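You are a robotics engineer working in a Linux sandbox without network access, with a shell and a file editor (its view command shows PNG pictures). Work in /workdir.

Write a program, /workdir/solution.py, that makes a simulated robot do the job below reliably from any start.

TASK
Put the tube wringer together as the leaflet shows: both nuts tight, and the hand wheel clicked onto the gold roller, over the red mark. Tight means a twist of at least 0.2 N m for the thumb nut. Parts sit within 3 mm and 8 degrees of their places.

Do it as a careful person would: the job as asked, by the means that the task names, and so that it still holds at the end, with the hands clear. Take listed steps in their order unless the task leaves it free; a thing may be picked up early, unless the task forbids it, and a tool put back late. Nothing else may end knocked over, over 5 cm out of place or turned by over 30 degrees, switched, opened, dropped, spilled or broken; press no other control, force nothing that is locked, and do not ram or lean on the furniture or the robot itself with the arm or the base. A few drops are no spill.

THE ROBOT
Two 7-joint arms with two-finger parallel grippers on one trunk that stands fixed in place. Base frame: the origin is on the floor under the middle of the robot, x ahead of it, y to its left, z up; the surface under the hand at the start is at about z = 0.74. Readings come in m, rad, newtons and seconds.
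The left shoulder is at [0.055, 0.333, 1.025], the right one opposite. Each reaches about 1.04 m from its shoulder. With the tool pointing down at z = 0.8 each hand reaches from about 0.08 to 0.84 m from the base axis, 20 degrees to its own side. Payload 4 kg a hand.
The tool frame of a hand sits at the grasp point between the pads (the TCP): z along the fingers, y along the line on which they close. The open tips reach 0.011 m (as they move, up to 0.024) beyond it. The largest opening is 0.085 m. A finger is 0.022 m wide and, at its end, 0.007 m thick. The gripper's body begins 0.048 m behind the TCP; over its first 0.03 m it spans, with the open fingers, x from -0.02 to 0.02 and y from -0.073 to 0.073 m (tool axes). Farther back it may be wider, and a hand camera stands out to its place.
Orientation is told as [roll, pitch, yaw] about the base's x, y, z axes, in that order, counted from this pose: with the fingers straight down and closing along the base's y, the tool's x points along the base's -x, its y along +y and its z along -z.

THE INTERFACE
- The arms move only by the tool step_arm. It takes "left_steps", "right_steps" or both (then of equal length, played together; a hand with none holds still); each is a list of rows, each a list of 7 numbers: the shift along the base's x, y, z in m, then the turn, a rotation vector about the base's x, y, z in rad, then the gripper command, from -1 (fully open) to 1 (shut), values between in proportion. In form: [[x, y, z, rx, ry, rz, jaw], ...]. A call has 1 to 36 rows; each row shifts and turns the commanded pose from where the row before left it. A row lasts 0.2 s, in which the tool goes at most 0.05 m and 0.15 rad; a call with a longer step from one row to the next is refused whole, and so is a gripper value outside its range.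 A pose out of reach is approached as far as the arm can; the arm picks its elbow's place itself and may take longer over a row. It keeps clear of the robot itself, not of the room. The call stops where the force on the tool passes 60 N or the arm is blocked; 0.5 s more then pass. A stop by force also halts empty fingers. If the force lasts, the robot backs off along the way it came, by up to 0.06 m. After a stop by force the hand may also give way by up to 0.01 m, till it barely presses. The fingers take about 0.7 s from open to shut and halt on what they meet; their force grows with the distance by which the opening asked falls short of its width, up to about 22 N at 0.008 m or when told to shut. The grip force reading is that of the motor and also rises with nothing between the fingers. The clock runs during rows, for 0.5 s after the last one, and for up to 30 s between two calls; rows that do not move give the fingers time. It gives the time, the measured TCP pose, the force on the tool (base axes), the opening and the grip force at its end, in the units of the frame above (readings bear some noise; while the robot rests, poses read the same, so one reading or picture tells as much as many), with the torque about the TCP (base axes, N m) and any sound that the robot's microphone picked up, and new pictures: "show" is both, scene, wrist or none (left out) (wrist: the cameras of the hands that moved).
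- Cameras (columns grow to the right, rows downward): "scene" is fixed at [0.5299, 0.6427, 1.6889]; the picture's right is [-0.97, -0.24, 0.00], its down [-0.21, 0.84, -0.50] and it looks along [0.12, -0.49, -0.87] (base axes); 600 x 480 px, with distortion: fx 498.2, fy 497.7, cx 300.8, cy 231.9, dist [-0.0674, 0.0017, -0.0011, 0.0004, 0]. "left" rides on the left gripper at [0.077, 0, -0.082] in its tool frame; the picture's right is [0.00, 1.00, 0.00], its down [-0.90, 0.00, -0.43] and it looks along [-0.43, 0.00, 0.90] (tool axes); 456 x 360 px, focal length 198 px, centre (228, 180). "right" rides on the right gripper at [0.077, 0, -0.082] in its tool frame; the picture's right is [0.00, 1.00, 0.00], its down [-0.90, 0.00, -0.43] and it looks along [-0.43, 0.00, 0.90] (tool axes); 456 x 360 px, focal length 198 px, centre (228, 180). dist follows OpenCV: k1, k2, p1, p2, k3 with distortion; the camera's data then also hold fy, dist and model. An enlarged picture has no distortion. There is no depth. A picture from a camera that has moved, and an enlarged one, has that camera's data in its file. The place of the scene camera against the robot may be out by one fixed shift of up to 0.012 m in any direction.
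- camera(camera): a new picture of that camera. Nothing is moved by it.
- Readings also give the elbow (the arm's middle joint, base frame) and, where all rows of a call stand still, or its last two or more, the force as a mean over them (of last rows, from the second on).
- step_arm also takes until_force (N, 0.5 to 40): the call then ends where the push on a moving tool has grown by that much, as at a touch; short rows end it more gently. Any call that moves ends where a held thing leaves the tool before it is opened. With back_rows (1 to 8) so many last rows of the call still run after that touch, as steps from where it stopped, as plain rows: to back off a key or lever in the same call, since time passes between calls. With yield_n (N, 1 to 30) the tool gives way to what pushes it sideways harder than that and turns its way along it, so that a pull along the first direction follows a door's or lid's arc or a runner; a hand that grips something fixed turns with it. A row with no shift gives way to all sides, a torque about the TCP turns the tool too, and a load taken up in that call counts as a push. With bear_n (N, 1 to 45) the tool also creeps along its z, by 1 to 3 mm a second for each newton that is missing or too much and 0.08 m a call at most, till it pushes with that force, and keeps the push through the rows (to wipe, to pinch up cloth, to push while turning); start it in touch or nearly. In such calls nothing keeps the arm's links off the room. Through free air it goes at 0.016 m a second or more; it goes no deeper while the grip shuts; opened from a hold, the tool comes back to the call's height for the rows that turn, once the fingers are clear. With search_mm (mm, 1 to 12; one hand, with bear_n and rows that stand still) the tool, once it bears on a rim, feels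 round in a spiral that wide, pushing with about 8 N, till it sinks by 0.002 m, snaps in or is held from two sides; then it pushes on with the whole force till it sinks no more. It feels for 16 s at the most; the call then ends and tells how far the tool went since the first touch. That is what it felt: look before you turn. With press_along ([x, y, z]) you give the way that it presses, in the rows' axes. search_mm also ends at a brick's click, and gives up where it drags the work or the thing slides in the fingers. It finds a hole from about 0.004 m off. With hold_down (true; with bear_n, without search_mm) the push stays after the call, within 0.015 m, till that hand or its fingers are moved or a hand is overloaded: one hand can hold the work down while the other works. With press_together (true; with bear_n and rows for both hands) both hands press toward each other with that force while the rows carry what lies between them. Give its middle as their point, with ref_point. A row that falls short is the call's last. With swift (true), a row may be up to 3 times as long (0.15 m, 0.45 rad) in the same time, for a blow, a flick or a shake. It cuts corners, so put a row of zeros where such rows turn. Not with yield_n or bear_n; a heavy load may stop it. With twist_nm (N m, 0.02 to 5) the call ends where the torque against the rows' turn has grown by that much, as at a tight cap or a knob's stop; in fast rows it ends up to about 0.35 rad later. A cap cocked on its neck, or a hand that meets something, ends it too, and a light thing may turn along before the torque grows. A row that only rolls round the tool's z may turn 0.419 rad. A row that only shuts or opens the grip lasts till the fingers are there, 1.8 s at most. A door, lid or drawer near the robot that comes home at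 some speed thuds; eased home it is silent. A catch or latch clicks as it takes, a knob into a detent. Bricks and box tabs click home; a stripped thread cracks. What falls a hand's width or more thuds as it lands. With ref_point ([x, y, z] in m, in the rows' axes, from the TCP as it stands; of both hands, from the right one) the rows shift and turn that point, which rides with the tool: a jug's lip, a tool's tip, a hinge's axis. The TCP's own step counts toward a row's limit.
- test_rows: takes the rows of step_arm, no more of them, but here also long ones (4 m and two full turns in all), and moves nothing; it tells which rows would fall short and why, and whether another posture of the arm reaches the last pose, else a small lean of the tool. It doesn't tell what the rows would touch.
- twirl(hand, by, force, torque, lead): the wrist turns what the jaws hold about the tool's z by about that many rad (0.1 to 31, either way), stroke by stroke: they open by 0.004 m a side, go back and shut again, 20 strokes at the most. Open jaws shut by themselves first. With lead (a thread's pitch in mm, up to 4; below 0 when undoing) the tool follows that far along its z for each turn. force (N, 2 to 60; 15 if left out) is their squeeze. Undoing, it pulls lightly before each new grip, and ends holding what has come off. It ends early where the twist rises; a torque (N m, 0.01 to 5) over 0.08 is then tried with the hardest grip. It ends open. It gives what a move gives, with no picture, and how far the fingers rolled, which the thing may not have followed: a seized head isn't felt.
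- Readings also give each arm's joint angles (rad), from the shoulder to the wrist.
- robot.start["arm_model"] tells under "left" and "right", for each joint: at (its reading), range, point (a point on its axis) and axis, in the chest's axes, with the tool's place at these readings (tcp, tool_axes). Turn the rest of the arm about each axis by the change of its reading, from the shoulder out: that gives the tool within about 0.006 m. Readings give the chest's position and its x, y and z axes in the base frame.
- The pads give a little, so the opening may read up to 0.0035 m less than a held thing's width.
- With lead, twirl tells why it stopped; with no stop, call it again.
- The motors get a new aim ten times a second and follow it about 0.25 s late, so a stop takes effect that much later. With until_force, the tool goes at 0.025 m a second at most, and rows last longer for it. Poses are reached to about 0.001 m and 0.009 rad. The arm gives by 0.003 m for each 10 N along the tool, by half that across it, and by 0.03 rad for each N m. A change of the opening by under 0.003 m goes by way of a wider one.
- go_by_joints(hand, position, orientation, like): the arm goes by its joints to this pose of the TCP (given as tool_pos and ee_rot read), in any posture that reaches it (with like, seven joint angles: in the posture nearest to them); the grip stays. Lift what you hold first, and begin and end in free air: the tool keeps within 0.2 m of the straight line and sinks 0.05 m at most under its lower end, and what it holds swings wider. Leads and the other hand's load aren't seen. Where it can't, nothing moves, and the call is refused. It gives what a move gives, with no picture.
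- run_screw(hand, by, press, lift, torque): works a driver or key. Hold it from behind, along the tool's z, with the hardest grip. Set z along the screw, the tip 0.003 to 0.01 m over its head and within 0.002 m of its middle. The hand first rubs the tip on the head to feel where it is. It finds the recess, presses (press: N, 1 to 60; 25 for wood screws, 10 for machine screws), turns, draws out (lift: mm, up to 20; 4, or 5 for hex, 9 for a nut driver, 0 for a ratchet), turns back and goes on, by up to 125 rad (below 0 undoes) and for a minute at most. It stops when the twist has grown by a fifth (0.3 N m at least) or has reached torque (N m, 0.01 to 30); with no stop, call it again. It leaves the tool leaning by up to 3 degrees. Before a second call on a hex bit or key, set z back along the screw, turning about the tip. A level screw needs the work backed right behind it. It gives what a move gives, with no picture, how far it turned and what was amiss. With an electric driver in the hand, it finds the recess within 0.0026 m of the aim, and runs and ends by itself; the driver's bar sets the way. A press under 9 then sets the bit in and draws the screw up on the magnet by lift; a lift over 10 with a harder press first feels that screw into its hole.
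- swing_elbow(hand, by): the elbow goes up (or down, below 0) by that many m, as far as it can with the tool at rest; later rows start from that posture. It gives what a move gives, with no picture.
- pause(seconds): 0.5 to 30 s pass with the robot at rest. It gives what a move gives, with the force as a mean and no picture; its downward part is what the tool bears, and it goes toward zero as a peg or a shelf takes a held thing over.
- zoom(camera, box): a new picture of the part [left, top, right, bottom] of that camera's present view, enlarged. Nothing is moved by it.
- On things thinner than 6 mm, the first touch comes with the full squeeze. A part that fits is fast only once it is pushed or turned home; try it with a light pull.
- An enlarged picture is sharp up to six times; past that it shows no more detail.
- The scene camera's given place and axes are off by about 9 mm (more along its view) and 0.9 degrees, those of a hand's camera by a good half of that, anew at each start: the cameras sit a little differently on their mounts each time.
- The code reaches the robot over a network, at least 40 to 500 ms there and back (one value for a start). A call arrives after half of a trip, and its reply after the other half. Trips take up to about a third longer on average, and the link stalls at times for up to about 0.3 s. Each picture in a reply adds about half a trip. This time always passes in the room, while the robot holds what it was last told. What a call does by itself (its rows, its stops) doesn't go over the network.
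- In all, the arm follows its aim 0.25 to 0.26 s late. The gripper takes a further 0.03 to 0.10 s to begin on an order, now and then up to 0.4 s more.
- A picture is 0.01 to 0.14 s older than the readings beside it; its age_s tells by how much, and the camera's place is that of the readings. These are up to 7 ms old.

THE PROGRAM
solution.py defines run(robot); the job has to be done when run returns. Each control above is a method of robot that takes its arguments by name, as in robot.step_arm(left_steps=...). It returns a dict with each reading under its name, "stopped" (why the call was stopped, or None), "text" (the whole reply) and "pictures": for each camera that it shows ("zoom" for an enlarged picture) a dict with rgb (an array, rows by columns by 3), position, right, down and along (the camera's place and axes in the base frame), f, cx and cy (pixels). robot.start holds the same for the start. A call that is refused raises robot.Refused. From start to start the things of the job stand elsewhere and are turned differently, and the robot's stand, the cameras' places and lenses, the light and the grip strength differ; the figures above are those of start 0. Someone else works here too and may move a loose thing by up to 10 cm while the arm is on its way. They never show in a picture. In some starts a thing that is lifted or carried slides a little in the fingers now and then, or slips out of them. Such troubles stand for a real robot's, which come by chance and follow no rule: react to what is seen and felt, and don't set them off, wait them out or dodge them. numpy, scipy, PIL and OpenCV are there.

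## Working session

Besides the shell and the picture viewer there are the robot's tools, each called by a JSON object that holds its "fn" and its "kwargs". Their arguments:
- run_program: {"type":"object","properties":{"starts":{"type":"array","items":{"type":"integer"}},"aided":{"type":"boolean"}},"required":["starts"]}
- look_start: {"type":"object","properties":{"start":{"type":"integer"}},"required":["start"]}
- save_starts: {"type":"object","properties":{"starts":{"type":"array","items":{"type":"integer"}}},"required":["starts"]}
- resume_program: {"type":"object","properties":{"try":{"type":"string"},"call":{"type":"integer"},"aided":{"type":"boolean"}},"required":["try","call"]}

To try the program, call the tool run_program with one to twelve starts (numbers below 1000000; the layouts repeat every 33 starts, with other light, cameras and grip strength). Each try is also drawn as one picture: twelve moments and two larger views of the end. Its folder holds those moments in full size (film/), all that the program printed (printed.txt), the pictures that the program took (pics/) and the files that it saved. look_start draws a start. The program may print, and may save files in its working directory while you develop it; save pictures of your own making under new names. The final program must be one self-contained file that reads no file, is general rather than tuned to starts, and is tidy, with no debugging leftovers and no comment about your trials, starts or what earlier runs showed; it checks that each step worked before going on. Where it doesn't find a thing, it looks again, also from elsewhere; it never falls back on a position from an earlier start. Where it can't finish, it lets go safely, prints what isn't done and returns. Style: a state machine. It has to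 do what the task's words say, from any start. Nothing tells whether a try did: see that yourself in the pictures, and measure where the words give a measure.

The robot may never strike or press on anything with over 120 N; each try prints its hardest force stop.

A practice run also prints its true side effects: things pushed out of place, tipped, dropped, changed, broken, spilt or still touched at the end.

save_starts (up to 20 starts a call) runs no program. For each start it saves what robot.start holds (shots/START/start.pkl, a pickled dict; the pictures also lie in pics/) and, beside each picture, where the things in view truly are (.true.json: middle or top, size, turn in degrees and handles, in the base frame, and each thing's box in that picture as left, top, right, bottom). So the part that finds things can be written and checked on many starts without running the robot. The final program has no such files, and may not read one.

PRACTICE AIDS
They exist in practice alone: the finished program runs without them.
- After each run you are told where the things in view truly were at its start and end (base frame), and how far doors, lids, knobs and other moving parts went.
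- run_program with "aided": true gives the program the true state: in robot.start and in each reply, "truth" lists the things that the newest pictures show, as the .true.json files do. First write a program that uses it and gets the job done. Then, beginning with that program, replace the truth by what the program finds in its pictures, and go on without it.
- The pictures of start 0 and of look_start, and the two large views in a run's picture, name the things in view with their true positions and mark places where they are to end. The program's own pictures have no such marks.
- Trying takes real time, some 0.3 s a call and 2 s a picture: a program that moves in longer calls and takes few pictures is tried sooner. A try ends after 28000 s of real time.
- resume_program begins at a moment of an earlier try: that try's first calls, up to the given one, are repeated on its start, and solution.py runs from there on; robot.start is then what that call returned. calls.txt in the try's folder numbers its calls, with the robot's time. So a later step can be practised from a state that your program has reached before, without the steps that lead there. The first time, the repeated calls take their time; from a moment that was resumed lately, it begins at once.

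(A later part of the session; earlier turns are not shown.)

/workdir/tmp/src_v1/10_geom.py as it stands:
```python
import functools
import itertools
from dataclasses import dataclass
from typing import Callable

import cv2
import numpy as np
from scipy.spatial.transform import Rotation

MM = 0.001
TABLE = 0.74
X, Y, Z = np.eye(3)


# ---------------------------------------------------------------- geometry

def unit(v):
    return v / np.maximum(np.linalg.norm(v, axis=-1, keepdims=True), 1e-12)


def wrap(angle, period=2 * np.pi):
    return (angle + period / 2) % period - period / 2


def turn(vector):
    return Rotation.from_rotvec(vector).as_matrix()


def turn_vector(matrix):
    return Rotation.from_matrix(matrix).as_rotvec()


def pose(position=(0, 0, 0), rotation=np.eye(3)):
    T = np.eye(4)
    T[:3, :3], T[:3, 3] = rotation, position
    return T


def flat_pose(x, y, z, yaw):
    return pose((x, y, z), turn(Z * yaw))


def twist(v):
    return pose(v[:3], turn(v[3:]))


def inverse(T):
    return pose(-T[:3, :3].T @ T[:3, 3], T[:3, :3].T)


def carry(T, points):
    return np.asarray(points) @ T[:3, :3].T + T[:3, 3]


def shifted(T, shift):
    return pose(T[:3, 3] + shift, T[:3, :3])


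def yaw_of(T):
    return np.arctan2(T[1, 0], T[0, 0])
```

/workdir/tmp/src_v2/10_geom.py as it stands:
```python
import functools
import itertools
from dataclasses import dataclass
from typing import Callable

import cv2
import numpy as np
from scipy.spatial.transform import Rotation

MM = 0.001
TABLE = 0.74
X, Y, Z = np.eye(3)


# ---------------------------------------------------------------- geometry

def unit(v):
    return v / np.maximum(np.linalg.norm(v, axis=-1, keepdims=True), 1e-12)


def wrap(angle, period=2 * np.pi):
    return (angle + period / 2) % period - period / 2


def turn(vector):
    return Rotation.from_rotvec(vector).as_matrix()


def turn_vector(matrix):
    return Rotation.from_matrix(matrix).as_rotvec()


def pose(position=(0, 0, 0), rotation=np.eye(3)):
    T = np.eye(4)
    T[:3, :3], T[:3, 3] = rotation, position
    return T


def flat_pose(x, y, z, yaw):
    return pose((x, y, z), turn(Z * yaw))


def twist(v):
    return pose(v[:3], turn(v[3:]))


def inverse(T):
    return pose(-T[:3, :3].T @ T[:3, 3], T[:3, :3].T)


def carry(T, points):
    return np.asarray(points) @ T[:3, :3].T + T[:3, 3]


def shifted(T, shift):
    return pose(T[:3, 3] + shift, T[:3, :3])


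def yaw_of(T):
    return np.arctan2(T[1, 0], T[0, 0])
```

```bash
cd /workdir && cat src/10_geom.py src/20_shapes.py src/25_models.py
```

```text
import functools
import itertools
import re
from dataclasses import dataclass
from typing import Callable

import cv2
import numpy as np
from scipy.spatial.transform import Rotation

MM = 0.001
TABLE = 0.74
X, Y, Z = np.eye(3)


# ---------------------------------------------------------------- geometry

def unit(v):
    return v / np.maximum(np.linalg.norm(v, axis=-1, keepdims=True), 1e-12)


def wrap(angle, period=2 * np.pi):
    return (angle + period / 2) % period - period / 2


def turn(vector):
    return Rotation.from_rotvec(vector).as_matrix()


def turn_vector(matrix):
    return Rotation.from_matrix(matrix).as_rotvec()


def pose(position=(0, 0, 0), rotation=np.eye(3)):
    T = np.eye(4)
    T[:3, :3], T[:3, 3] = rotation, position
    return T


def flat_pose(x, y, z, yaw):
    return pose((x, y, z), turn(Z * yaw))


def twist(v):
    return pose(v[:3], turn(v[3:]))


def inverse(T):
    return pose(-T[:3, :3].T @ T[:3, 3], T[:3, :3].T)


def carry(T, points):
    return np.asarray(points) @ T[:3, :3].T + T[:3, 3]


def shifted(T, shift):
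    return pose(T[:3, 3] + shift, T[:3, :3])


def yaw_of(T):
    return np.arctan2(T[1, 0], T[0, 0])


def distance_between(A, B):
    """How far two poses are apart, in m; a turn counts by its effect 50 mm away."""
    return max(np.linalg.norm(A[:3, 3] - B[:3, 3]), 0.05 * np.linalg.norm(turn_vector(A[:3, :3] @ B[:3, :3].T)))


# ---------------------------------------------------------------- shapes (sizes in mm)

class Box:
    def __init__(self, x, y, z, drawn=True):
        self.low, self.high = np.sort(np.array([x, y, z], float), axis=1).T * MM
        self.drawn = drawn

    def distance(self, P):
        d = np.maximum(self.low - P, P - self.high)
        return np.linalg.norm(np.maximum(d, 0), axis=-1) + np.minimum(d.max(axis=-1), 0)

    def hides(self, P, eye, skin):
        ray = eye - P + 1e-12
        a, b = (self.low + skin - P) / ray, (self.high - skin - P) / ray
        return np.maximum(np.minimum(a, b).max(axis=1), 0) < np.minimum(np.maximum(a, b).min(axis=1), 1)

    def corners(self):
        return np.array(list(itertools.product(*zip(self.low, self.high))))

    def edges(self, spacing):
        for k in range(3):
            for u, v in itertools.product((self.low, self.high), repeat=2):
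                a = self.low.copy()
                a[k - 1], a[k - 2] = u[k - 1], v[k - 2]
                b = a.copy()
                b[k] = self.high[k]
                yield line(a, b, spacing)


class Rod:
    """A cylinder along one axis of its part."""

    def __init__(self, axis, span, radius, centre=(0, 0, 0), rims=(0, 1), drawn=True):
        self.axis, self.radius, self.centre = axis, radius * MM, np.array(centre, float) * MM
        self.span, self.rims, self.drawn = np.array(span, float) * MM, rims, drawn

    def split(self, P):
        along = (P - self.centre) @ self.axis
        return along, P - self.centre - along[..., None] * self.axis

    def distance(self, P):
        along, out = self.split(P)
        a = np.maximum(self.span[0] - along, along - self.span[1])
        r = np.linalg.norm(out, axis=-1) - self.radius
        return np.hypot(np.maximum(a, 0), np.maximum(r, 0)) + np.minimum(np.maximum(a, r), 0)

    def hides(self, P, eye, skin):
        (h, p), (eye_h, eye_p) = self.split(P), self.split(eye)
        ray, rise = eye_p - p, eye_h - h + 1e-12
        aa, ab = (ray * ray).sum(1) + 1e-12, (ray * p).sum(1)
        root = ab * ab - aa * ((p * p).sum(1) - (self.radius - skin) ** 2)
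        half = np.sqrt(np.maximum(root, 0))
        a, b = (self.span[0] + skin - h) / rise, (self.span[1] - skin - h) / rise
        enter = np.maximum(np.maximum((-ab - half) / aa, np.minimum(a, b)), 0)
        leave = np.minimum(np.minimum((-ab + half) / aa, np.maximum(a, b)), 1)
        return (root > 0) & (enter < leave)

    def corners(self):
        return np.vstack([circle(self.centre + self.axis * end, self.axis, self.radius, 1)[0] for end in self.span])

    def edges(self, spacing):
        for end in self.rims:
            yield circle(self.centre + self.axis * self.span[end], self.axis, self.radius, spacing)

    def flanks(self, eye, spacing):
        out = self.split(eye)[1]
        cos = min(self.radius / max(np.linalg.norm(out), 1e-9), 1)
        for side in (-1, 1):
            foot = self.centre + self.radius * (
                cos * unit(out) + side * np.sqrt(1 - cos * cos) * np.cross(self.axis, unit(out)))
            yield line(foot + self.axis * self.span[0], foot + self.axis * self.span[1], spacing)


def line(a, b, spacing):
    n = max(1, int(np.linalg.norm(b - a) / spacing + 0.43))
    return a + np.outer((np.arange(n) + 0.5) / n, b - a), np.tile(unit(b - a), (n, 1))


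def circle(centre, axis, radius, spacing):
    n = max(12, int(2 * np.pi * radius / spacing))
    angle = np.arange(n) * 2 * np.pi / n
    out = np.outer(np.cos(angle), np.roll(axis, 1)) + np.outer(np.sin(angle), np.roll(axis, 2))
    return centre + radius * out, np.cross(axis, out)


class Shape:
    """Solids, the first of them in the part's own colour, and further edges that show on them.

    circles are (centre, axis, radius), lines are (a, b); cell is the grain of a search for the shape.
    """

    def __init__(self, solids, circles=(), lines=(), cell=2.0):
        self.solids, self.cell, self.spacing = solids, cell * MM, 0.8 * cell * MM
        edges = []
        for solid in solids:
            for P, T in solid.edges(self.spacing) if solid.drawn else ():
                keep = self.is_corner(P, T) if isinstance(solid, Box) else slice(None)
                edges.append((P[keep], T[keep]))
        edges += [circle(np.array(c) * MM, axis, r * MM, self.spacing) for c, axis, r in circles]
        edges += [line(np.array(a) * MM, np.array(b) * MM, self.spacing) for a, b in lines]
        self.edges = edges
        self.coloured = solids[0].corners()
        self.corners = np.vstack([solid.corners() for solid in solids])
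        self.reach = np.linalg.norm(self.corners, axis=1).max()

    def is_corner(self, P, T):
        u, v = np.roll(T[0], 1) * 0.1 * MM, np.roll(T[0], 2) * 0.1 * MM
        return sum(self.distance(P + a * u + b * v) < 0 for a in (-1, 1) for b in (-1, 1)) % 2 == 1

    def distance(self, P):
        return np.min([solid.distance(P) for solid in self.solids], axis=0)

    def hides(self, P, eye, skin=0.05 * MM):
        return np.any([solid.hides(P, eye, skin) for solid in self.solids], axis=0)

    def all_edges(self, eye):
        edges = list(self.edges)
        for solid in self.solids:
            if isinstance(solid, Rod) and solid.drawn:
                edges += solid.flanks(eye, self.spacing)
        return np.vstack([P for P, _ in edges]), np.vstack([T for _, T in edges])

    def outline(self, eye):
        """Points and directions of the edges that can be seen from the eye."""
        P, T = self.all_edges(eye)
        seen = ~self.hides(P, eye)
        return P[seen], T[seen]


# ---------------------------------------------------------------- the wringer and the gripper
# The frame's axes: x along the rollers toward the red mark, z up from the table.

SIDES = (-1, 1)
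POST_X, STUD_Y = 51, 19


def rectangle(x, y, z):
    ring = [(x[0], y[0], z), (x[1], y[0], z), (x[1], y[1], z), (x[0], y[1], z)]
    return list(zip(ring, ring[1:] + ring[:1]))


def frame_shape():
    solids, circles = [Box((-99.6, 99.6), (-44.7, 44.7), (0, 8))], []
    for s in SIDES:
        post, stud = (40.1 * s, 61.9 * s), (POST_X * s, STUD_Y * s, 0)
        solids.append(Box(post, (-26.85, 26.85), (8, 30.4)))
        for t in SIDES:
            solids += [Box(post, (7.7 * t, 26.85 * t), (30.4, 82)), Box(post, (5.6 * t, 7.7 * t), (30.4, 80))]
            circles.append(((86 * s, 33 * t, 10.8), Z, 3.3))
        solids += [Rod(Z, (82, 96.5), 6.05, stud, rims=(1,)), Rod(Z, (96.5, 115), 2.85, stud, rims=(1,))]
    return Shape(solids, circles, rectangle((70, 98), (-12.2, 12.2), 8.2), cell=3.5)


def roller_shape(long_end):
    collar = [Rod(X, (64.5, 68), 7.9)] if long_end > 70 else []
    return Shape([Rod(X, (-38.6, 38.6), 12.7), Rod(X, (-60.3, long_end), 4.95), *collar])


FRAME = frame_shape()
GOLD = roller_shape(82.3)
SILVER = roller_shape(60.3)
BLOCK = Shape([Box((-7, 7), (-7, 7), (10.3, 14.8)), Box((-7, 7), (-7, 7), (-12.9, 10.3)),
               Box((-5, 5), (-5, 5), (-15, -13), drawn=False)], lines=rectangle((-7, 7), (-7, 7), 10.3), cell=1.0)
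BRIDGE = Shape([Box((-64, 64), (-27, 27), (0, 9)), Box((-17.7, 17.7), (-6.6, 6.6), (9, 25))],
               circles=[((POST_X * s, STUD_Y * s, 9), Z, 3.7) for s in SIDES])
NUT = Shape([Rod(Z, (-2.2, 7), 12.25), Rod(Z, (-7, -2.2), 6.3)], circles=[((0, 0, 7), Z, 3.25), ((0, 0, -7), Z, 3.9)],
            cell=1.0)
WHEEL = Shape([Rod(X, (-11, 5), 20.5), Rod(X, (5, 10.7), 18, rims=(1,))], circles=[((-11, 0, 0), X, 5.5)], cell=1.5)


def greenness(r, g, b):
    return 12 * np.clip((g - r) / (g + r + 20), -0.03, 0.1)


def redness(r, g, b):
    return 4 * (r - g) / (r + g + 20)


def yellowness(r, g, b):
    return 1.5 * np.log(np.maximum(np.minimum(r, g) - b, 0) + 15)


def greyness(r, g, b):
    return -np.log(np.maximum(r - b, 0) + 15)


def blackness(r, g, b):
    return 0.5 * (greyness(r, g, b) - np.log(r + 15))


def tip_depth(width):
    """How far the finger tips reach beyond the TCP at this opening."""
    return np.sqrt(0.0572 ** 2 - (width / 2 - 0.005) ** 2) - 0.0323


def gripper_shape(width):
    gap, tip = width / 2 / MM, tip_depth(width) / MM
    solids = [Box((-20, 20), (-58 - 0.36 * gap, 58 + 0.36 * gap), (-78, -48), drawn=False)]
    for s in SIDES:
        solids += [Box((-11, 11), (s * gap, s * (gap + 7.2)), (tip - 38, tip), drawn=False),
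                   Box((-19.5, 19.5), (s * gap * 0.8, s * (gap + 30)), (-48, min(tip - 40, -17)), drawn=False)]
    return Shape(solids)
```

```bash
cd /workdir && cat src/30_vision.py src/40_arm.py
```

```text
# ---------------------------------------------------------------- seeing

class Camera:
    """Corrections to the given place of a camera: a shift in the room and a twist on its mount."""

    def __init__(self):
        self.shift = np.zeros(3)
        self.mount = np.zeros(6)


class View:
    """One picture, and the known things (shape, pose) that may hide a part in it."""

    def __init__(self, picture, camera, screens=()):
        self.rgb = np.ascontiguousarray(picture["rgb"])
        self.f, self.centre = picture["f"], np.array([picture["cx"], picture["cy"]]) - 0.5
        if picture.get("dist") is not None:
            K = np.array([[self.f, 0, self.centre[0]], [0, picture["fy"], self.centre[1]], [0, 0, 1]])
            self.rgb = cv2.undistort(self.rgb, K, np.array(picture["dist"], float))
        axes = np.array([picture["right"], picture["down"], picture["along"]]).T
        self.given = pose(picture["position"], Rotation.from_matrix(axes).as_matrix())
        self.camera, self.screens = camera, list(screens)
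        self.size = np.array(self.rgb.shape[1::-1])
        self.tones = cv2.GaussianBlur(255 * ((self.rgb.astype(np.float32) + 4) / 259) ** 0.6, (0, 0), 0.9)

    @property
    def pose(self):
        return shifted(self.given, self.camera.shift) @ twist(self.camera.mount)

    @property
    def eye(self):
        return self.pose[:3, 3]

    def project(self, P):
        q = carry(inverse(self.pose), P)
        return self.centre + self.f * q[..., :2] / np.maximum(q[..., 2:], 1e-4)

    def shows(self, P):
        uv = self.project(P)
        seen = ((uv > 3) & (uv < self.size - 4)).all(axis=1)
        for shape, T in self.screens:
            back = inverse(T)
            seen[seen] = ~shape.hides(carry(back, P[seen]), carry(back, self.eye), skin=-0.4 * MM)
        return seen

    def pixel_size(self, point):
        return max(carry(inverse(self.pose), point)[2], 0.02) / self.f


def sample(image, uv):
    uv = uv.astype(np.float32)
    return cv2.remap(image, uv[..., 0], uv[..., 1], cv2.INTER_LINEAR, borderMode=cv2.BORDER_REPLICATE)


def edges_across(view, uv, normal, reach):
    """For each point, the offsets and strengths of the three likeliest edges along its normal."""
    steps = np.arange(-reach - 2, reach + 3)
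    track = uv[:, None] + steps[None, :, None] * normal[:, None]
    aside = (normal[:, ::-1] * [-2, 2])[:, None]
    profile = sum(sample(view.tones, track + k * aside) for k in (-1, 0, 1)) / 3
    slope = np.linalg.norm(profile[:, 2:] - profile[:, :-2], axis=2) / 2
    before, here, after = slope[:, :-2], slope[:, 1:-1], slope[:, 2:]
    peak = (here >= before) & (here > after)
    offset = steps[2:-2] + peak * 0.5 * (before - after) / np.minimum(before - 2 * here + after, -1e-6)
    strength = peak * here ** 2 / (here ** 2 + 16)
    best = np.argsort(-strength * np.exp(-0.5 * (offset / reach) ** 2), axis=1)[:, :3]
    return np.take_along_axis(offset, best, 1), np.take_along_axis(strength, best, 1)


def match_outline(view, shape, T, blur):
    """Edges near the shape's outline, in units of the blur, and how the outline moves with pose and mount."""
    P, D = shape.outline(carry(inverse(T), view.eye))
    seen = view.shows(carry(T, P))
    P, D = P[seen], D[seen]
    uv = view.project(carry(T, P))
    run = view.project(carry(T, P + D * MM)) - uv
    size = view.pixel_size(T[:3, 3])
    long = np.linalg.norm(run, axis=1) > 0.25 * MM / size
    if long.sum() < 8:
        return None
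    P, uv, normal = P[long], uv[long], unit(run[long])[:, ::-1] * [-1, 1]
    width = max(blur / size, 1.1)
    offset, strength = edges_across(view, uv, normal, int(2 * width + 3))
    to_camera = inverse(view.pose) @ T
    q = carry(to_camera, P)
    g = np.column_stack([normal * view.f, -((uv - view.centre) * normal).sum(1)]) / q[:, 2:]
    a = g @ to_camera[:3, :3]
    return offset / width, strength, np.hstack([a, np.cross(P, a), -g, -np.cross(q, g)]) / width


def refine(views, shape, T, spread, blur=2 * MM, calibrate=False):
    """Fits the shape's outline to the edges in the views.

    spread: how far the pose may be off, as three shifts and three turns in the shape's own axes.
    Returns the pose and the share of the outline that lies on edges.
    """
    camera, start, support = views[0].camera, T, 0.0
    stiffness = 1 / np.maximum(np.r_[spread, np.repeat([6 * MM, 0.012], 3) * calibrate], 1e-7) ** 2
    finest = 0.25 * MM
    blurs = np.geomspace(blur, finest, 2 + int(2.5 * np.log(blur / finest)))
    for width in [blur, *blurs, finest]:
        matches = [m for m in (match_outline(view, shape, T, width) for view in views) if m]
        if not matches:
            return start, 0.0
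        offset, strength, J = (np.vstack(column) for column in zip(*matches))
        moved = inverse(start) @ T
        drift = np.r_[moved[:3, 3], turn_vector(moved[:3, :3]), camera.mount * calibrate]
        step = np.zeros(12)
        for _ in range(5):
            weight = strength * np.exp(-0.5 * (offset - (J @ step)[:, None]) ** 2)
            support = weight.max(axis=1).mean()
            weight /= 4 * (weight.sum(axis=1, keepdims=True) + 0.2)
            step = np.linalg.solve((J.T * weight.sum(1)) @ J + np.diag(stiffness),
                                   J.T @ (weight * offset).sum(1) - stiffness * drift)
        T = T @ twist(step[:6])
        if calibrate:
            camera.mount = camera.mount + step[6:]
    return T, support


class Plan:
    """A view laid out on a level plane, as maps of edge directions and of one colour."""

    def __init__(self, view, tint, height, centre, half, cell):
        self.view, self.height, self.cell = view, height, cell
        self.half = int(half / cell)
        self.origin = np.asarray(centre[:2]) - self.half * cell
        n = 2 * self.half + 1
        grid = np.dstack([*np.meshgrid(*(self.origin[:, None] + cell * np.arange(n))), np.full((n, n), height)])
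        uv = view.project(grid)
        rough = grid[::4, ::4]
        shown = view.shows(rough.reshape(-1, 3)).reshape(rough.shape[:2]).astype(np.float32)
        self.shown = cv2.resize(shown, None, fx=4, fy=4, interpolation=cv2.INTER_NEAREST)[:n, :n]
        smooth = max(0.3, 0.4 * cell / view.pixel_size(np.r_[centre[:2], height]))
        tones = sample(cv2.GaussianBlur(view.tones, (0, 0), smooth), uv)
        gx, gy = (cv2.Sobel(tones, cv2.CV_32F, *d) / 8 for d in ((1, 0), (0, 1)))
        xx, yy, xy = (gx * gx).sum(2), (gy * gy).sum(2), (gx * gy).sum(2)
        self.edges = np.dstack([yy - xx, -2 * xy]) * (self.shown / (xx + yy + 40))[..., None]
        self.colour = sample(tint(*cv2.split(cv2.GaussianBlur(view.rgb.astype(np.float32), (0, 0), 0.7))), uv)

    def stencils(self, shape, T, half):
        """What the shape at this pose leaves in the maps: edge directions, and inside against surroundings."""
        eye, n = self.view.eye, 2 * half + 1

        def cells(P):
            P = carry(T, P)
            P = eye + (P - eye) * ((self.height - eye[2]) / (P[:, 2] - eye[2]))[:, None]
            return (P[:, :2] - T[:2, 3]) / self.cell + half

        P, D = shape.outline(carry(inverse(T), eye))
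        at = cells(P)
        run = cells(P + D * self.cell) - at
        weight, angle = np.linalg.norm(run, axis=1), 2 * np.arctan2(run[:, 1], run[:, 0])
        col, row = np.clip(np.round(at).astype(int), 0, n - 1).T
        edges, inside = np.zeros((n, n, 2), np.float32), np.zeros((n, n), np.uint8)
        np.add.at(edges, (row, col), np.c_[np.cos(angle), np.sin(angle)] * (weight / weight.sum())[:, None])
        cv2.fillConvexPoly(inside, cv2.convexHull(np.round(cells(shape.coloured)).astype(np.int32)), 1)
        around = cv2.dilate(inside, np.ones((9, 9), np.uint8)) - cv2.dilate(inside, np.ones((3, 3), np.uint8))
        return edges, (inside / inside.sum() - around / max(around.sum(), 1)).astype(np.float32)


def search(view, shape, tint, rests, centre, radius, count=3):
    """The likeliest poses of a shape near a point, best first, as (score, pose).

    rests: the poses to try, all at one height; only their place on the table is changed.
    """
    height, cell = rests[0][2, 3] + (rests[0][:3, :3] @ shape.coloured.mean(0))[2], shape.cell
    half = int(1.4 * shape.reach / cell) + 6
    tiles = int(np.ceil(radius / (70 * cell)))
    step = int(radius / tiles / cell) + 1
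    plan = Plan(view, tint, height, centre, (tiles * step + half + 1) * cell, cell)
    found = []
    for i, j in itertools.product(range(1 - tiles, tiles, 2), repeat=2):
        middle = plan.half + np.array([i, j]) * step
        window = tuple(slice(m - step - half, m + step + half + 1) for m in middle[::-1])
        shown = plan.shown[window][half:-half, half:-half]
        if not shown.any():
            continue
        scores = []
        for rest in rests:
            edges, inside = plan.stencils(shape, shifted(rest, np.r_[plan.origin + middle * cell, 0]), half)
            scores.append(cv2.matchTemplate(plan.edges[window], edges, cv2.TM_CCORR)
                          + 0.4 * np.tanh(cv2.matchTemplate(plan.colour[window], inside, cv2.TM_CCORR)))
        which, score = np.argmax(scores, axis=0), np.max(scores, axis=0) * shown
        for row, col in np.argwhere((score == cv2.dilate(score, np.ones((9, 9)))) & (score > 0.2)):
            place = plan.origin + (middle - step + [col, row]) * cell
            found.append((float(score[row, col]), shifted(rests[which[row, col]], np.r_[place, 0])))
    return distinct(found, 0.6 * shape.reach)[:count]


def distinct(found, gap):
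    kept = []
    for score, T in sorted(found, key=lambda entry: -entry[0]):
        if all(np.linalg.norm(T[:3, 3] - other[:3, 3]) > gap for _, other in kept):
            kept.append((score, T))
    return kept


# ---------------------------------------------------------------- an arm

DOWN = np.diag([-1.0, 1.0, -1.0])
LENS = pose((0.0768, 0, -0.081), np.array([[0, -0.9026, -0.4305], [1, 0, 0], [0, -0.4305, 0.9026]]))
FULL_OPENING = 0.085
UPPER_ARM, FOREARM, HAND = 0.4208, 0.3143, 0.3095
FARTHEST_WRIST = 0.727
WRIST_MARGIN = 0.55


class Trouble(Exception):
    """A step did not go as meant."""


def tool_rotation(yaw, lean=np.zeros(3)):
    return turn(lean) @ turn(Z * yaw) @ DOWN


def yaw_and_lean(T):
    lean = unit(np.cross(-Z, T[:3, 2])) * np.arccos(np.clip(-T[2, 2], -1, 1))
    return yaw_of(turn(-lean) @ T[:3, :3] @ DOWN), lean


class Arm:
    def __init__(self, robot, side):
        self.robot, self.side = robot, side
        model, chest = robot.start["arm_model"][side], np.array(robot.start["chest position"])
        self.shoulder = chest + np.r_[model["point"][0][:2], model["point"][1][2]]
        self.hand_sign = np.sign(np.dot(model["axis"][6], model["tool_axes"][2]))
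        picture = robot.start["pictures"][side]
        self.picture_size, self.focal = np.array(picture["rgb"].shape[1::-1]), picture["f"]
        self.camera, self.offsets = Camera(), []
        self.frame = None
        self.opening = FULL_OPENING
        self.load = None         # the width of what the fingers hold
        self.clicks = 0
        self.read(robot.start)

    # readings

    def read(self, reply):
        def value(name):
            return np.array(reply[f"{self.side}_{name}"], float)

        self.pose = pose(value("tool_pos"), Rotation.from_euler("xyz", value("ee_rot")).as_matrix() @ DOWN)
        self.width, self.joints = float(value("width")), value("joint angles")
        self.force, self.text, self.stopped = value("ft_force"), reply["text"], reply["stopped"]
        self.clicks += bool(re.search("heard:.*(snap|click)", self.text))

    def call(self, control, **arguments):
        try:
            self.read(getattr(self.robot, control)(**arguments))
        except self.robot.Refused as refusal:
            raise Trouble(f"{control} was refused: {refusal}") from refusal
        if self.load is not None and self.width < self.load - 5 * MM:
            self.load = None
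            raise Trouble("the part left the fingers")

    # reach

    def to_wrist(self, T):
        return T[:3, 3] - HAND * T[:3, 2] - self.shoulder

    def bearing(self, T):
        return np.arctan2(*self.to_wrist(T)[1::-1])

    def forearm(self, T):
        """Its direction with the elbow up."""
        out = self.to_wrist(T)
        far = np.linalg.norm(out)
        droop = np.arccos(np.clip((far ** 2 + FOREARM ** 2 - UPPER_ARM ** 2) / (2 * far * FOREARM), -1, 1))
        return turn(unit(np.cross(Z, out)) * droop) @ unit(out)

    def hinge(self, T):
        """The axis about which the wrist bends, and how far the forearm is rolled for that."""
        hinge, level = unit(np.cross(self.forearm(T), T[:3, 2])), unit(np.cross(Z, self.to_wrist(T)))
        return np.copysign(1, hinge @ level) * hinge, np.arccos(min(abs(hinge @ level), 1))

    def winding(self, T):
        """How far the hand is turned from the wrist's stop, between 0 and a full turn."""
        x, y, _ = self.hinge(T)[0] @ T[:3, :3]
        return np.arctan2(-x, y) % (2 * np.pi)

    def stretch(self, T):
        """Above 0 where the wrist is too far away or too sharply bent."""
        far = np.linalg.norm(self.to_wrist(T))
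        if far > FARTHEST_WRIST:
            return far - FARTHEST_WRIST
        bend = np.arccos(np.clip(self.forearm(T) @ T[:3, 2], -1, 1))
        return max(far - FARTHEST_WRIST, 0.28 - far, 0.1 * (bend - 1.93))

    def strain(self, T):
        """How awkward a pose is for this arm; infinite where it can't take it."""
        stretch = self.stretch(T)
        spare = np.pi - abs(self.winding(T) - np.pi) if stretch < 0 else 0
        if spare < WRIST_MARGIN:
            return np.inf
        return (np.linalg.norm(yaw_and_lean(T)[1]) + 8 * max(stretch + 0.025, 0) + 0.6 * max(1.1 - spare, 0)
                + max(self.hinge(T)[1] - 0.7, 0))

    def leaned(self, T, pivot=None, least=0.0):
        """The pose, leaned about a point toward the shoulder as far as it takes to reach it."""
        pivot = T[:3, 3] if pivot is None else pivot
        axis = unit(np.cross(pivot - self.shoulder, Z))
        for angle in np.arange(least, 0.9, 0.02):
            tilted = pose(pivot, turn(axis * angle)) @ shifted(T, -pivot)
            if self.stretch(tilted) < -0.005:
                break
        return tilted

    # moves

    def jaw(self):
        return float(1 - 2 * np.clip(self.opening, 0, FULL_OPENING) / FULL_OPENING)

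    def step(self, rows, **options):
        self.call("step_arm", **{f"{self.side}_steps": [[*map(float, row), self.jaw()] for row in rows]}, **options)

    def rows_through(self, goals, stride):
        """Rows through these poses that turn the hand the way round that the wrist allows."""
        here, rows = self.pose, []
        yaw, lean = yaw_and_lean(here)
        wound = self.bearing(here) + np.pi - self.hand_sign * self.joints[6]
        yaw = wound + wrap(yaw - wound)
        for goal in goals:
            goal_yaw, goal_lean = yaw_and_lean(goal)
            change = wrap(goal_yaw - yaw)
            if abs(change) > 0.1:
                wound = self.bearing(goal) + self.winding(goal)
                change = wound + wrap(goal_yaw - wound) - yaw
            shift = goal[:3, 3] - here[:3, 3]
            n = 1 + int(max(np.linalg.norm(shift) / stride, np.hypot(change, np.linalg.norm(goal_lean - lean)) / 0.125))
            turns = [tool_rotation(yaw + change * k, lean + (goal_lean - lean) * k) for k in np.linspace(0, 1, n + 1)]
            rows += [np.r_[shift / n, turn_vector(b @ a.T)] for a, b in zip(turns, turns[1:])]
            here, yaw, lean = goal, yaw + change, goal_lean
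        return rows

    def miss(self, goal):
        return distance_between(self.pose, goal)

    def is_pressing(self):
        return np.linalg.norm(self.force) > 4

    def move(self, *goals, stride=0.04):
        rows = self.rows_through(goals, stride)
        for first in range(0, len(rows), 36):
            self.step(rows[first:first + 36])
            if self.stopped or "out of reach" in self.text:
                break
        if self.stopped:
            raise Trouble(f"the arm was stopped: {self.stopped}")
        if self.miss(goals[-1]) > 8 * MM:
            raise Trouble("the arm fell short")

    def settle(self, goal, tolerance):
        for _ in range(6):
            if self.miss(goal) < tolerance or self.is_pressing():
                return
            self.move(goal, stride=0.01)

    def feel(self, goal, force, stride=2 * MM, **options):
        """Moves toward a pose till something pushes back; tells whether something did."""
        self.step(self.rows_through([goal], max(stride, self.miss(goal) / 34)), until_force=force, **options)
        return bool(self.stopped)

    def grip(self, opening):
        self.opening, self.load = opening, None
        self.step([np.zeros(6)])

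    def park(self):
        """Up and to its own side, with the elbow high and the wrist in the middle of its range."""
        out = np.sign(self.shoulder[1])
        spot = self.shoulder + [0.33, 0.14 * out, 0.06]
        if self.pose[2, 3] < spot[2] - 0.08:
            self.move(self.leaned(shifted(self.pose, Z * (spot[2] - 0.08 - self.pose[2, 3]))))
        self.call("go_by_joints", hand=self.side, position=spot.tolist(), orientation=[0, 0, float(np.pi)],
                  like=[-0.4 * out * self.hand_sign, 0.2, 0, 1.6, 0, 1.3, 0])

    # pictures

    def look(self, points=None, screens=()):
        """A view from this hand's camera, enlarged to hold these points."""
        if points is None:
            picture = self.robot.camera(camera=self.side)["pictures"][self.side]
        else:
            picture = self.robot.zoom(camera=self.side, box=self.box_around(points))["pictures"]["zoom"]
        view = View(picture, self.camera, screens)
        self.offsets.append((self.pose @ LENS)[:3, 3] - view.given[:3, 3])
        if self.frame is None:
            self.camera.shift = np.median(self.offsets, axis=0)
        view.tool = shifted(view.given, self.camera.shift) @ inverse(LENS)
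        view.screens.append((gripper_shape(self.width), view.tool))
        return view

    def box_around(self, points):
        size = self.picture_size
        q = carry(inverse(self.pose @ LENS @ twist(self.camera.mount)), points)
        uv = np.clip(size / 2 + self.focal * q[:, :2] / np.maximum(q[:, 2:], 0.02), 0, size)
        half = size / 2 * np.clip((np.ptp(uv, axis=0) / size).max(), 1 / 6, 1)
        middle = np.clip((uv.min(axis=0) + uv.max(axis=0)) / 2, half, size - half)
        return [int(round(v)) for v in (*(middle - half), *(middle + half))]

    def viewpoint(self, target, distance, yaw, lean):
        """A pose from which the camera sees the target in the part of its picture that the fingers leave free."""
        sight = np.array([-np.sin(0.15), 0, np.cos(0.15)])
        R = tool_rotation(yaw)
        return self.leaned(pose(target - R @ (sight * distance + LENS[:3, 3]), R), target, lean)
```

```bash
cd /workdir && cat src/90_dev.py src/97_drop.py src/98_fast.py base.py build.sh seg.sh resume.sh sv.py; ls runs; ls runs/013* | head -30
```

```text
# ================================================================ DEV
import pickle, time, re, builtins
np.set_printoptions(precision=2, suppress=True, linewidth=220)
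LOG = []; JOB = []; LINES = []
def say(*a): LINES.append(' '.join(str(x) for x in a))
def print(*a, **k): say(*a); builtins.print(f"[{len(SAVED) - 1}]", *a, **k)
def _short(T): return f"({T[0,3]:.4f},{T[1,3]:.4f},{T[2,3]:.4f},{np.degrees(yaw_of(T) if abs(T[2,0]) < 0.7 else np.arctan2(T[1,2], T[0,2])):.1f})"
def _part(p): return f"{p.kind.name}/{p.kind.rests.index(p.rest)} {p.score:.2f} {_short(p.pose)}"
_read = Arm.read
def read(self, reply):
    _read(self, reply); self.time = reply['time']
    extra = ' | '.join(x for x in reply['text'].split('\n') if not x.startswith(('left_', 'right_', 'chest', 'time')) and 'allow a turn' not in x)
    extra = re.sub(r'the force on the tool changed by as much.*?tool got', 'TOUCH', extra)
    if extra: say('     >', f"{reply['time']:.0f}s", 'F', self.force, 'T', reply[self.side + '_wrist_torque'], 'w', self.width, _short(self.pose), extra[:420])
Arm.read = read
_look = Arm.look
def look(self, points=None, screens=()):
    v = _look(self, points, screens); j = JOB[0]; truth = self.robot.last.get('truth')
    LOG.append(dict(state=j.now, rgb=v.rgb, given=v.given, f=v.f, centre=v.centre, side=self.side, tool=v.tool, width=self.width, reading=self.pose, truth=truth,
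                    mount=self.camera.mount.copy(), shift=self.camera.shift.copy(), frame=j.frame, done=[STEPS.index(s) for s in j.done], fits=[]))
    v.index = len(LOG) - 1
    if truth and j.now not in ('calibrate', 'find_frame') and j.part:
        t = [(t['centre'], t['yaw']) for t in truth if j.step.kind.name in t['name']]
        if t and t != getattr(j, 'last_truth', None): say(f'    view#{v.index} true', t)
        j.last_truth = t
    return v
Arm.look = look
_refine = refine
SHAPES = dict(FRAME=FRAME, GOLD=GOLD, SILVER=SILVER, BLOCK=BLOCK, BRIDGE=BRIDGE, NUT=NUT, WHEEL=WHEEL)
def refine(views, shape, T, spread, blur=2 * MM, calibrate=False):
    T2, s = _refine(views, shape, T, spread, blur, calibrate)
    name = next((k for k, v in SHAPES.items() if v is shape), 'other')
    for v in views:
        if hasattr(v, 'index'): LOG[v.index]['fits'].append((name, T, T2, s)); LOG[v.index]['mount'] = v.camera.mount.copy(); LOG[v.index]['shift'] = v.camera.shift.copy()
    if JOB[0].now not in ('survey', 'approach', 'find_frame'):
        d = inverse(T) @ T2
        say(f"    fit#{getattr(views[0], 'index', '')} {name} s={s:.2f} {_short(T2)} d={d[:3,3]*1000} {np.degrees(turn_vector(d[:3,:3]))}", views[0].camera.mount * 1000 if calibrate else '')
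    return T2, s
_spot = spot_parts
def spot_parts(views, *a, **k):
    r = _spot(views, *a, **k)
    if JOB[0].now != 'survey': say(f'    spot#{views[0].index}', '; '.join(_part(p).split('/')[1] for p in r[:4]))
    return r
_feel = Arm.feel
def feel(self, goal, force, stride=2 * MM, **o):
    j = JOB[0]
    def where():
        if self.load is None or j.move.spot is not None: return (self.pose - goal)[:3, 3] * 1000
        return self.frame[:3, :3].T @ (self.pose @ j.in_hand - j.seat)[:3, 3] * 1000
    a = where(); r = _feel(self, goal, force, stride, **o)
    say('    feel', a, '->', where(), 'F', self.force)
    return r
Arm.feel = feel
def _wrap(name):
    f = getattr(Job, name)
    def g(self, *a, **k):
        old = getattr(self, 'now', ''); self.now = name; t = time.process_time()
        if not old: SAVED.append((self.robot.n, name, _enc(self, set())))
        number = len(SAVED) - 1
        try:
            return f(self, *a, **k)
        finally:
            info = ''
            if name in ('survey',): info = '; '.join(_part(p) for p in self.loose)
            if name == 'choose' and self.step and self.move.arm: m = self.move; info = f"{_part(self.part)} {m.arm.side} cost {m.cost:.2f} lean {np.degrees(np.linalg.norm(yaw_and_lean(m.start @ m.tool)[1])):.0f}/{np.degrees(np.linalg.norm(yaw_and_lean(m.goal @ m.tool)[1])):.0f} spot {m.spot and _part(m.spot)}"
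            if name in ('pick', 'carry_over'): a_ = self.arm or self.arms[1]; info = f"w {a_.width} q {a_.joints}"
            say(f"[{number}] {name} t={max(a.time for a in self.arms):.0f} cpu={time.process_time()-t:.1f} {info}"); self.now = old
    setattr(Job, name, g)
for _n in 'start find_frame calibrate survey choose approach pick set_down carry_over insert tighten click_on press_home put_back search_frame recover finish'.split():
    if hasattr(Job, _n): _wrap(_n)
import io, base64, zlib, traceback
class Proxy:
    def __init__(self, robot): self._r, self.start, self.Refused, self.n = robot, robot.start, robot.Refused, 0
    def __getattr__(self, name):
        f = getattr(self._r, name)
        def g(**k):
            r = f(**k); self.n += 1; self.last = r
            return r
        return g
def _objects():
    return [*KINDS, *STEPS, *SHAPES.values(), *(r for k in KINDS for r in k.rests)]
CLASSES = dict(Job=Job, Arm=Arm, Camera=Camera, Part=Part, Move=Move)
def _enc(o, memo):
    for k, x in enumerate(_objects()):
        if o is x: return ('@obj', k)
    if isinstance(o, Proxy): return ('@robot',)
    if type(o).__name__ in CLASSES:
        if id(o) in memo: return ('@ref', id(o))
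        memo.add(id(o)); return ('@new', id(o), type(o).__name__, {k: _enc(v, memo) for k, v in o.__dict__.items()})
    if isinstance(o, list): return [_enc(x, memo) for x in o]
    if isinstance(o, tuple): return ('@tuple', [_enc(x, memo) for x in o])
    if isinstance(o, np.ndarray): return ('@arr', o.tolist())
    if isinstance(o, np.generic): return o.item()
    if isinstance(o, (int, float, str, bool, type(None))): return o
    return None
def _dec(o, robot, memo):
    if isinstance(o, list): return [_dec(x, robot, memo) for x in o]
    if not isinstance(o, tuple): return o
    if o[0] == '@obj': return _objects()[o[1]]
    if o[0] == '@robot': return robot
    if o[0] == '@ref': return memo[o[1]]
    if o[0] == '@arr': return np.array(o[1])
    if o[0] == '@tuple': return tuple(_dec(x, robot, memo) for x in o[1])
    x = memo[o[1]] = object.__new__(CLASSES[o[2]])
    for k, v in o[3].items(): setattr(x, k, _dec(v, robot, memo))
    return x
SAVED = []; RESUME = None
def run(robot):
    robot = Proxy(robot)
    if RESUME is None:
        j = Job(robot)
    else:
        n, name, state = pickle.loads(zlib.decompress(base64.b64decode(RESUME)))
        j = _dec(state, robot, {}); robot.n = n; j.start = getattr(j, name)
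        for k, v in DEFAULTS.items(): j.__dict__.setdefault(k, v)
    JOB.append(j); j.now = ''
    try:
        j.run()
    except Exception:
        print(traceback.format_exc())
    finally:
        for l in LOG: l['rgb'] = cv2.imencode('.png', l['rgb'])[1]
        pickle.dump(LOG, open('log.pkl', 'wb')); pickle.dump(SAVED, open('states.pkl', 'wb')); open('dev.txt', 'w').write('\n'.join(LINES) + '\n')
DEFAULTS = {}

# dev: drops once per step, at a random row of the carry
RNG = None; DROPPED = set(); DROP_STEPS = range(8)
_step = Arm.step
def step(self, rows, **options):
    global RNG
    j = JOB[0]
    if RNG is None: RNG = np.random.default_rng(int(abs(self.robot.start['left_ft_force'][0] * 1000 + j.arms[0].pose[0, 3] * 1e5 + self.time * 100)))
    k = STEPS.index(j.step) if j.step else -1
    if j.now == 'carry_over' and self.load is not None and k not in DROPPED and k in DROP_STEPS and len(rows) > 3:
        DROPPED.add(k); at = RNG.integers(0, len(rows) + 1)
        rows = list(rows) + [np.zeros(6)] * 5
        opened = 1 - 2 * (self.load + 0.008) / 0.085
        out = [[*map(float, row), opened if at <= i < at + 3 else 1.0] for i, row in enumerate(rows)][:at + 7][-36:]
        say(f'  DROP at row {at} of {len(rows) - 5}')
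        self.call('step_arm', **{f'{self.side}_steps': out})
        self.call('step_arm', **{f'{self.side}_steps': [[0, 0, 0, 0, 0, 0, 1.0]]})
        say('  DROP failed')
        return self.move(j.tool_at(j.mouth + 0.008))
    return _step(self, rows, **options)
Arm.step = step

# dev: own fast strokes in place of the twirl
def tighten(self):
    arm = self.arm; arm.load = None
    for k in range(12):
        room = 2.9 - arm.hand_sign * arm.joints[6]
        n = int(room / 0.41)
        if n > 0: arm.step([np.r_[-Z * 0.00008, arm.pose[:3, 2] * 0.41]] * n, twist_nm=0.15)
        if arm.stopped and k > 4: break
        arm.grip(0.036)
        n = int((2.9 + arm.hand_sign * arm.joints[6]) / 0.41)
        rim = self.seat[:3, 3] + Z * (2.5 + max(6.6 - 0.85 * k, 0)) * MM
        goal = rim - arm.pose[:3, 2] * (tip_depth(0.025) - 0.005)
        arm.step([np.r_[(goal - arm.pose[:3, 3]) / n, -arm.pose[:3, 2] * 0.41]] * n)
        arm.grip(0)
    return self.press_home
Job.tighten = tighten; _wrap('tighten')
import glob,pickle,time,json,sys
for f in sorted(glob.glob('/workdir/src/[1-8]*.py')): exec(compile(open(f).read(),f,'exec'))
from mm import *
np.set_printoptions(precision=4,suppress=True,linewidth=200)
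def draw(v,items,scale=1,g=0.6):
    im=cv2.resize(gam(v.rgb,g),None,fx=scale,fy=scale,interpolation=cv2.INTER_CUBIC)
    for sh,T,*c in items:
        P,_=sh.outline(carry(inverse(T),v.eye)); P=carry(T,P); P=P[v.shows(P)]
        for p in v.project(P): cv2.circle(im,(int((p[0]+.5)*scale),int((p[1]+.5)*scale)),int(scale>=2),c[0] if c else (255,0,255),-1)
    return im
def truth(s):
    T={}
    for c in ('scene','left','right'):
        for t in json.load(open(f'/workdir/shots/{s}/pics/000_{c}.true.json'))['things']: T[(t['name'],tuple(t['centre']))]=t
    return list(T.values())
SHAPES = dict(FRAME=FRAME, GOLD=GOLD, SILVER=SILVER, BLOCK=BLOCK, BRIDGE=BRIDGE, NUT=NUT, WHEEL=WHEEL)
def rundir(run):
    r,_,s=str(run).partition(':')
    return glob.glob(f'/workdir/runs/{int(r):03d}_start'+(s or '*'))[0]
def load(run):
    d=rundir(run)
    return pickle.load(open(d+'/log.pkl','rb'))
def mkview(l,assembly=True):
    R=l['given'][:3,:3]; cam=Camera(); cam.mount=l['mount'].copy(); cam.shift=l['shift'].copy()
    v=View(dict(rgb=cv2.imdecode(l['rgb'],1),f=l['f'],cx=l['centre'][0]+.5,cy=l['centre'][1]+.5,right=R[:,0],down=R[:,1],along=R[:,2],position=l['given'][:3,3]),cam)
    v.tool=l['tool']; v.screens=[(gripper_shape(l['width']),l['tool'])]
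    if assembly and l['frame'] is not None and l['state'] not in('calibrate','find_frame'): v.screens+=[(FRAME,l['frame'])]+[(STEPS[k].kind.shape,l['frame']@STEPS[k].seat) for k in l['done']]
    return v

def true_parts(s):
    T=truth(s); out=[]
    yaw = np.radians(next(t['yaw'] for t in T if t['name'] == 'silver roller') - 97.6)
    for t in T:
        k = next((k for k in KINDS if k.name in t['name']), None)
        if k is None: continue
        P = flat_pose(*t['centre'], yaw if k.on_stand else np.radians(t['yaw']))
        if k is GOLD_ROLLER: P = P @ pose((-0.011, 0, 0))
        if k is WRINGER_BRIDGE: P[2, 3] = TABLE
        out.append(Part(k,k.rests[0],P,1))
    return out

class _R:
    pass
def state(run,index):
    """Decoded Job of a saved state."""
    S=pickle.load(open(rundir(run)+'/states.pkl','rb'))
    n,name,o=S[index]
    objs=[*KINDS,*STEPS,*SHAPES.values(),*(r for k in KINDS for r in k.rests)]; CL=dict(Job=Job,Arm=Arm,Camera=Camera,Part=Part,Move=Move); memo={}
    def dec(o):
        if isinstance(o,list): return [dec(x) for x in o]
        if not isinstance(o,tuple): return o
        if o[0]=='@obj': return objs[o[1]]
        if o[0]=='@robot': return None
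        if o[0]=='@ref': return memo[o[1]]
        if o[0]=='@arr': return np.array(o[1])
        if o[0]=='@tuple': return tuple(dec(x) for x in o[1])
        x=memo[o[1]]=object.__new__(CL[o[2]])
        for k,v in o[3].items(): setattr(x,k,dec(v))
        return x
    j=dec(o); j._n,j._name=n,name
    return j
#!/bin/bash
cd /workdir
cat src/[1-8]*.py > solution.py
if [ "$1" != final ]; then cat src/90_dev.py $1 >> solution.py; fi
python3 -c "import ast;ast.parse(open('solution.py').read())" && date
#!/bin/bash
# seg.sh RUN START FROM TO : dev log between two states
f=$(ls -d /workdir/runs/$(printf %03d $1)_start$2)/dev.txt
awk -v a=$3 -v b=$4 'BEGIN{on=(a==0)} {if(on)print} /^\[[0-9]+\] [a-z_]+ t=/{n=substr($1,2)+0; if(n>=a-1)on=1; if(n>=b)exit}' $f | cut -c1-${5:-230}
#!/bin/bash
# resume.sh RUN:START INDEX [extra files]
cd /workdir; r=$1; i=$2; shift; shift
./build.sh "$*"
python3 - >> solution.py <<P
import pickle,glob,zlib,base64,sys
r,_,s='$r'.partition(':')
d=glob.glob('runs/%03d_start%s'%(int(r),s or '*'))[0]
s=pickle.load(open(d+'/states.pkl','rb'))[$i]
print('\nRESUME =',repr(base64.b64encode(zlib.compress(pickle.dumps(s))).decode()))
print(d.split('/')[1],'call',s[0],s[1],file=sys.stderr)
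P
from base import *
L=load(sys.argv[1]); ims=[]; sc=float(sys.argv[2]); cols=int(sys.argv[3])
for k in sys.argv[4:]:
    l=L[int(k)]; v=mkview(l,False); fits=[f for f in l['fits'] if f[0] in SHAPES]
    fits=[f for f in fits if f[3]>0.55] or sorted(fits,key=lambda f:-f[3])[:1]
    im=draw(v,[(SHAPES[f[0]],f[2]) for f in fits],sc); cv2.putText(im,f"{k} {l['state']}",(5,15),0,0.5,(0,255,255),1); ims.append(im)
M(ims,cols,'tmp/a.png')
002_start0
003_start0
004_start0
005_start16
006_start1
007_start1
008_start1
009_start0
009_start10
009_start12
009_start13
009_start16
009_start2
009_start3
009_start5
009_start6
009_start8
010_start0
010_start10
010_start12
010_start13
010_start16
010_start2
010_start3
010_start4
010_start5
010_start6
010_start7
010_start8
011_start3
012_start2
013_start0
013_start1
013_start16
013_start3
013_start4
013_start6
runs/013_start0:
calls.txt
dev.txt
film
film.png
log.pkl
pics
printed.txt
solution.py
states.pkl

runs/013_start1:
calls.txt
dev.txt
film
film.png
log.pkl
pics
printed.txt
solution.py
states.pkl

runs/013_start16:
calls.txt
dev.txt
film
film.png
log.pkl
pics
printed.txt
```

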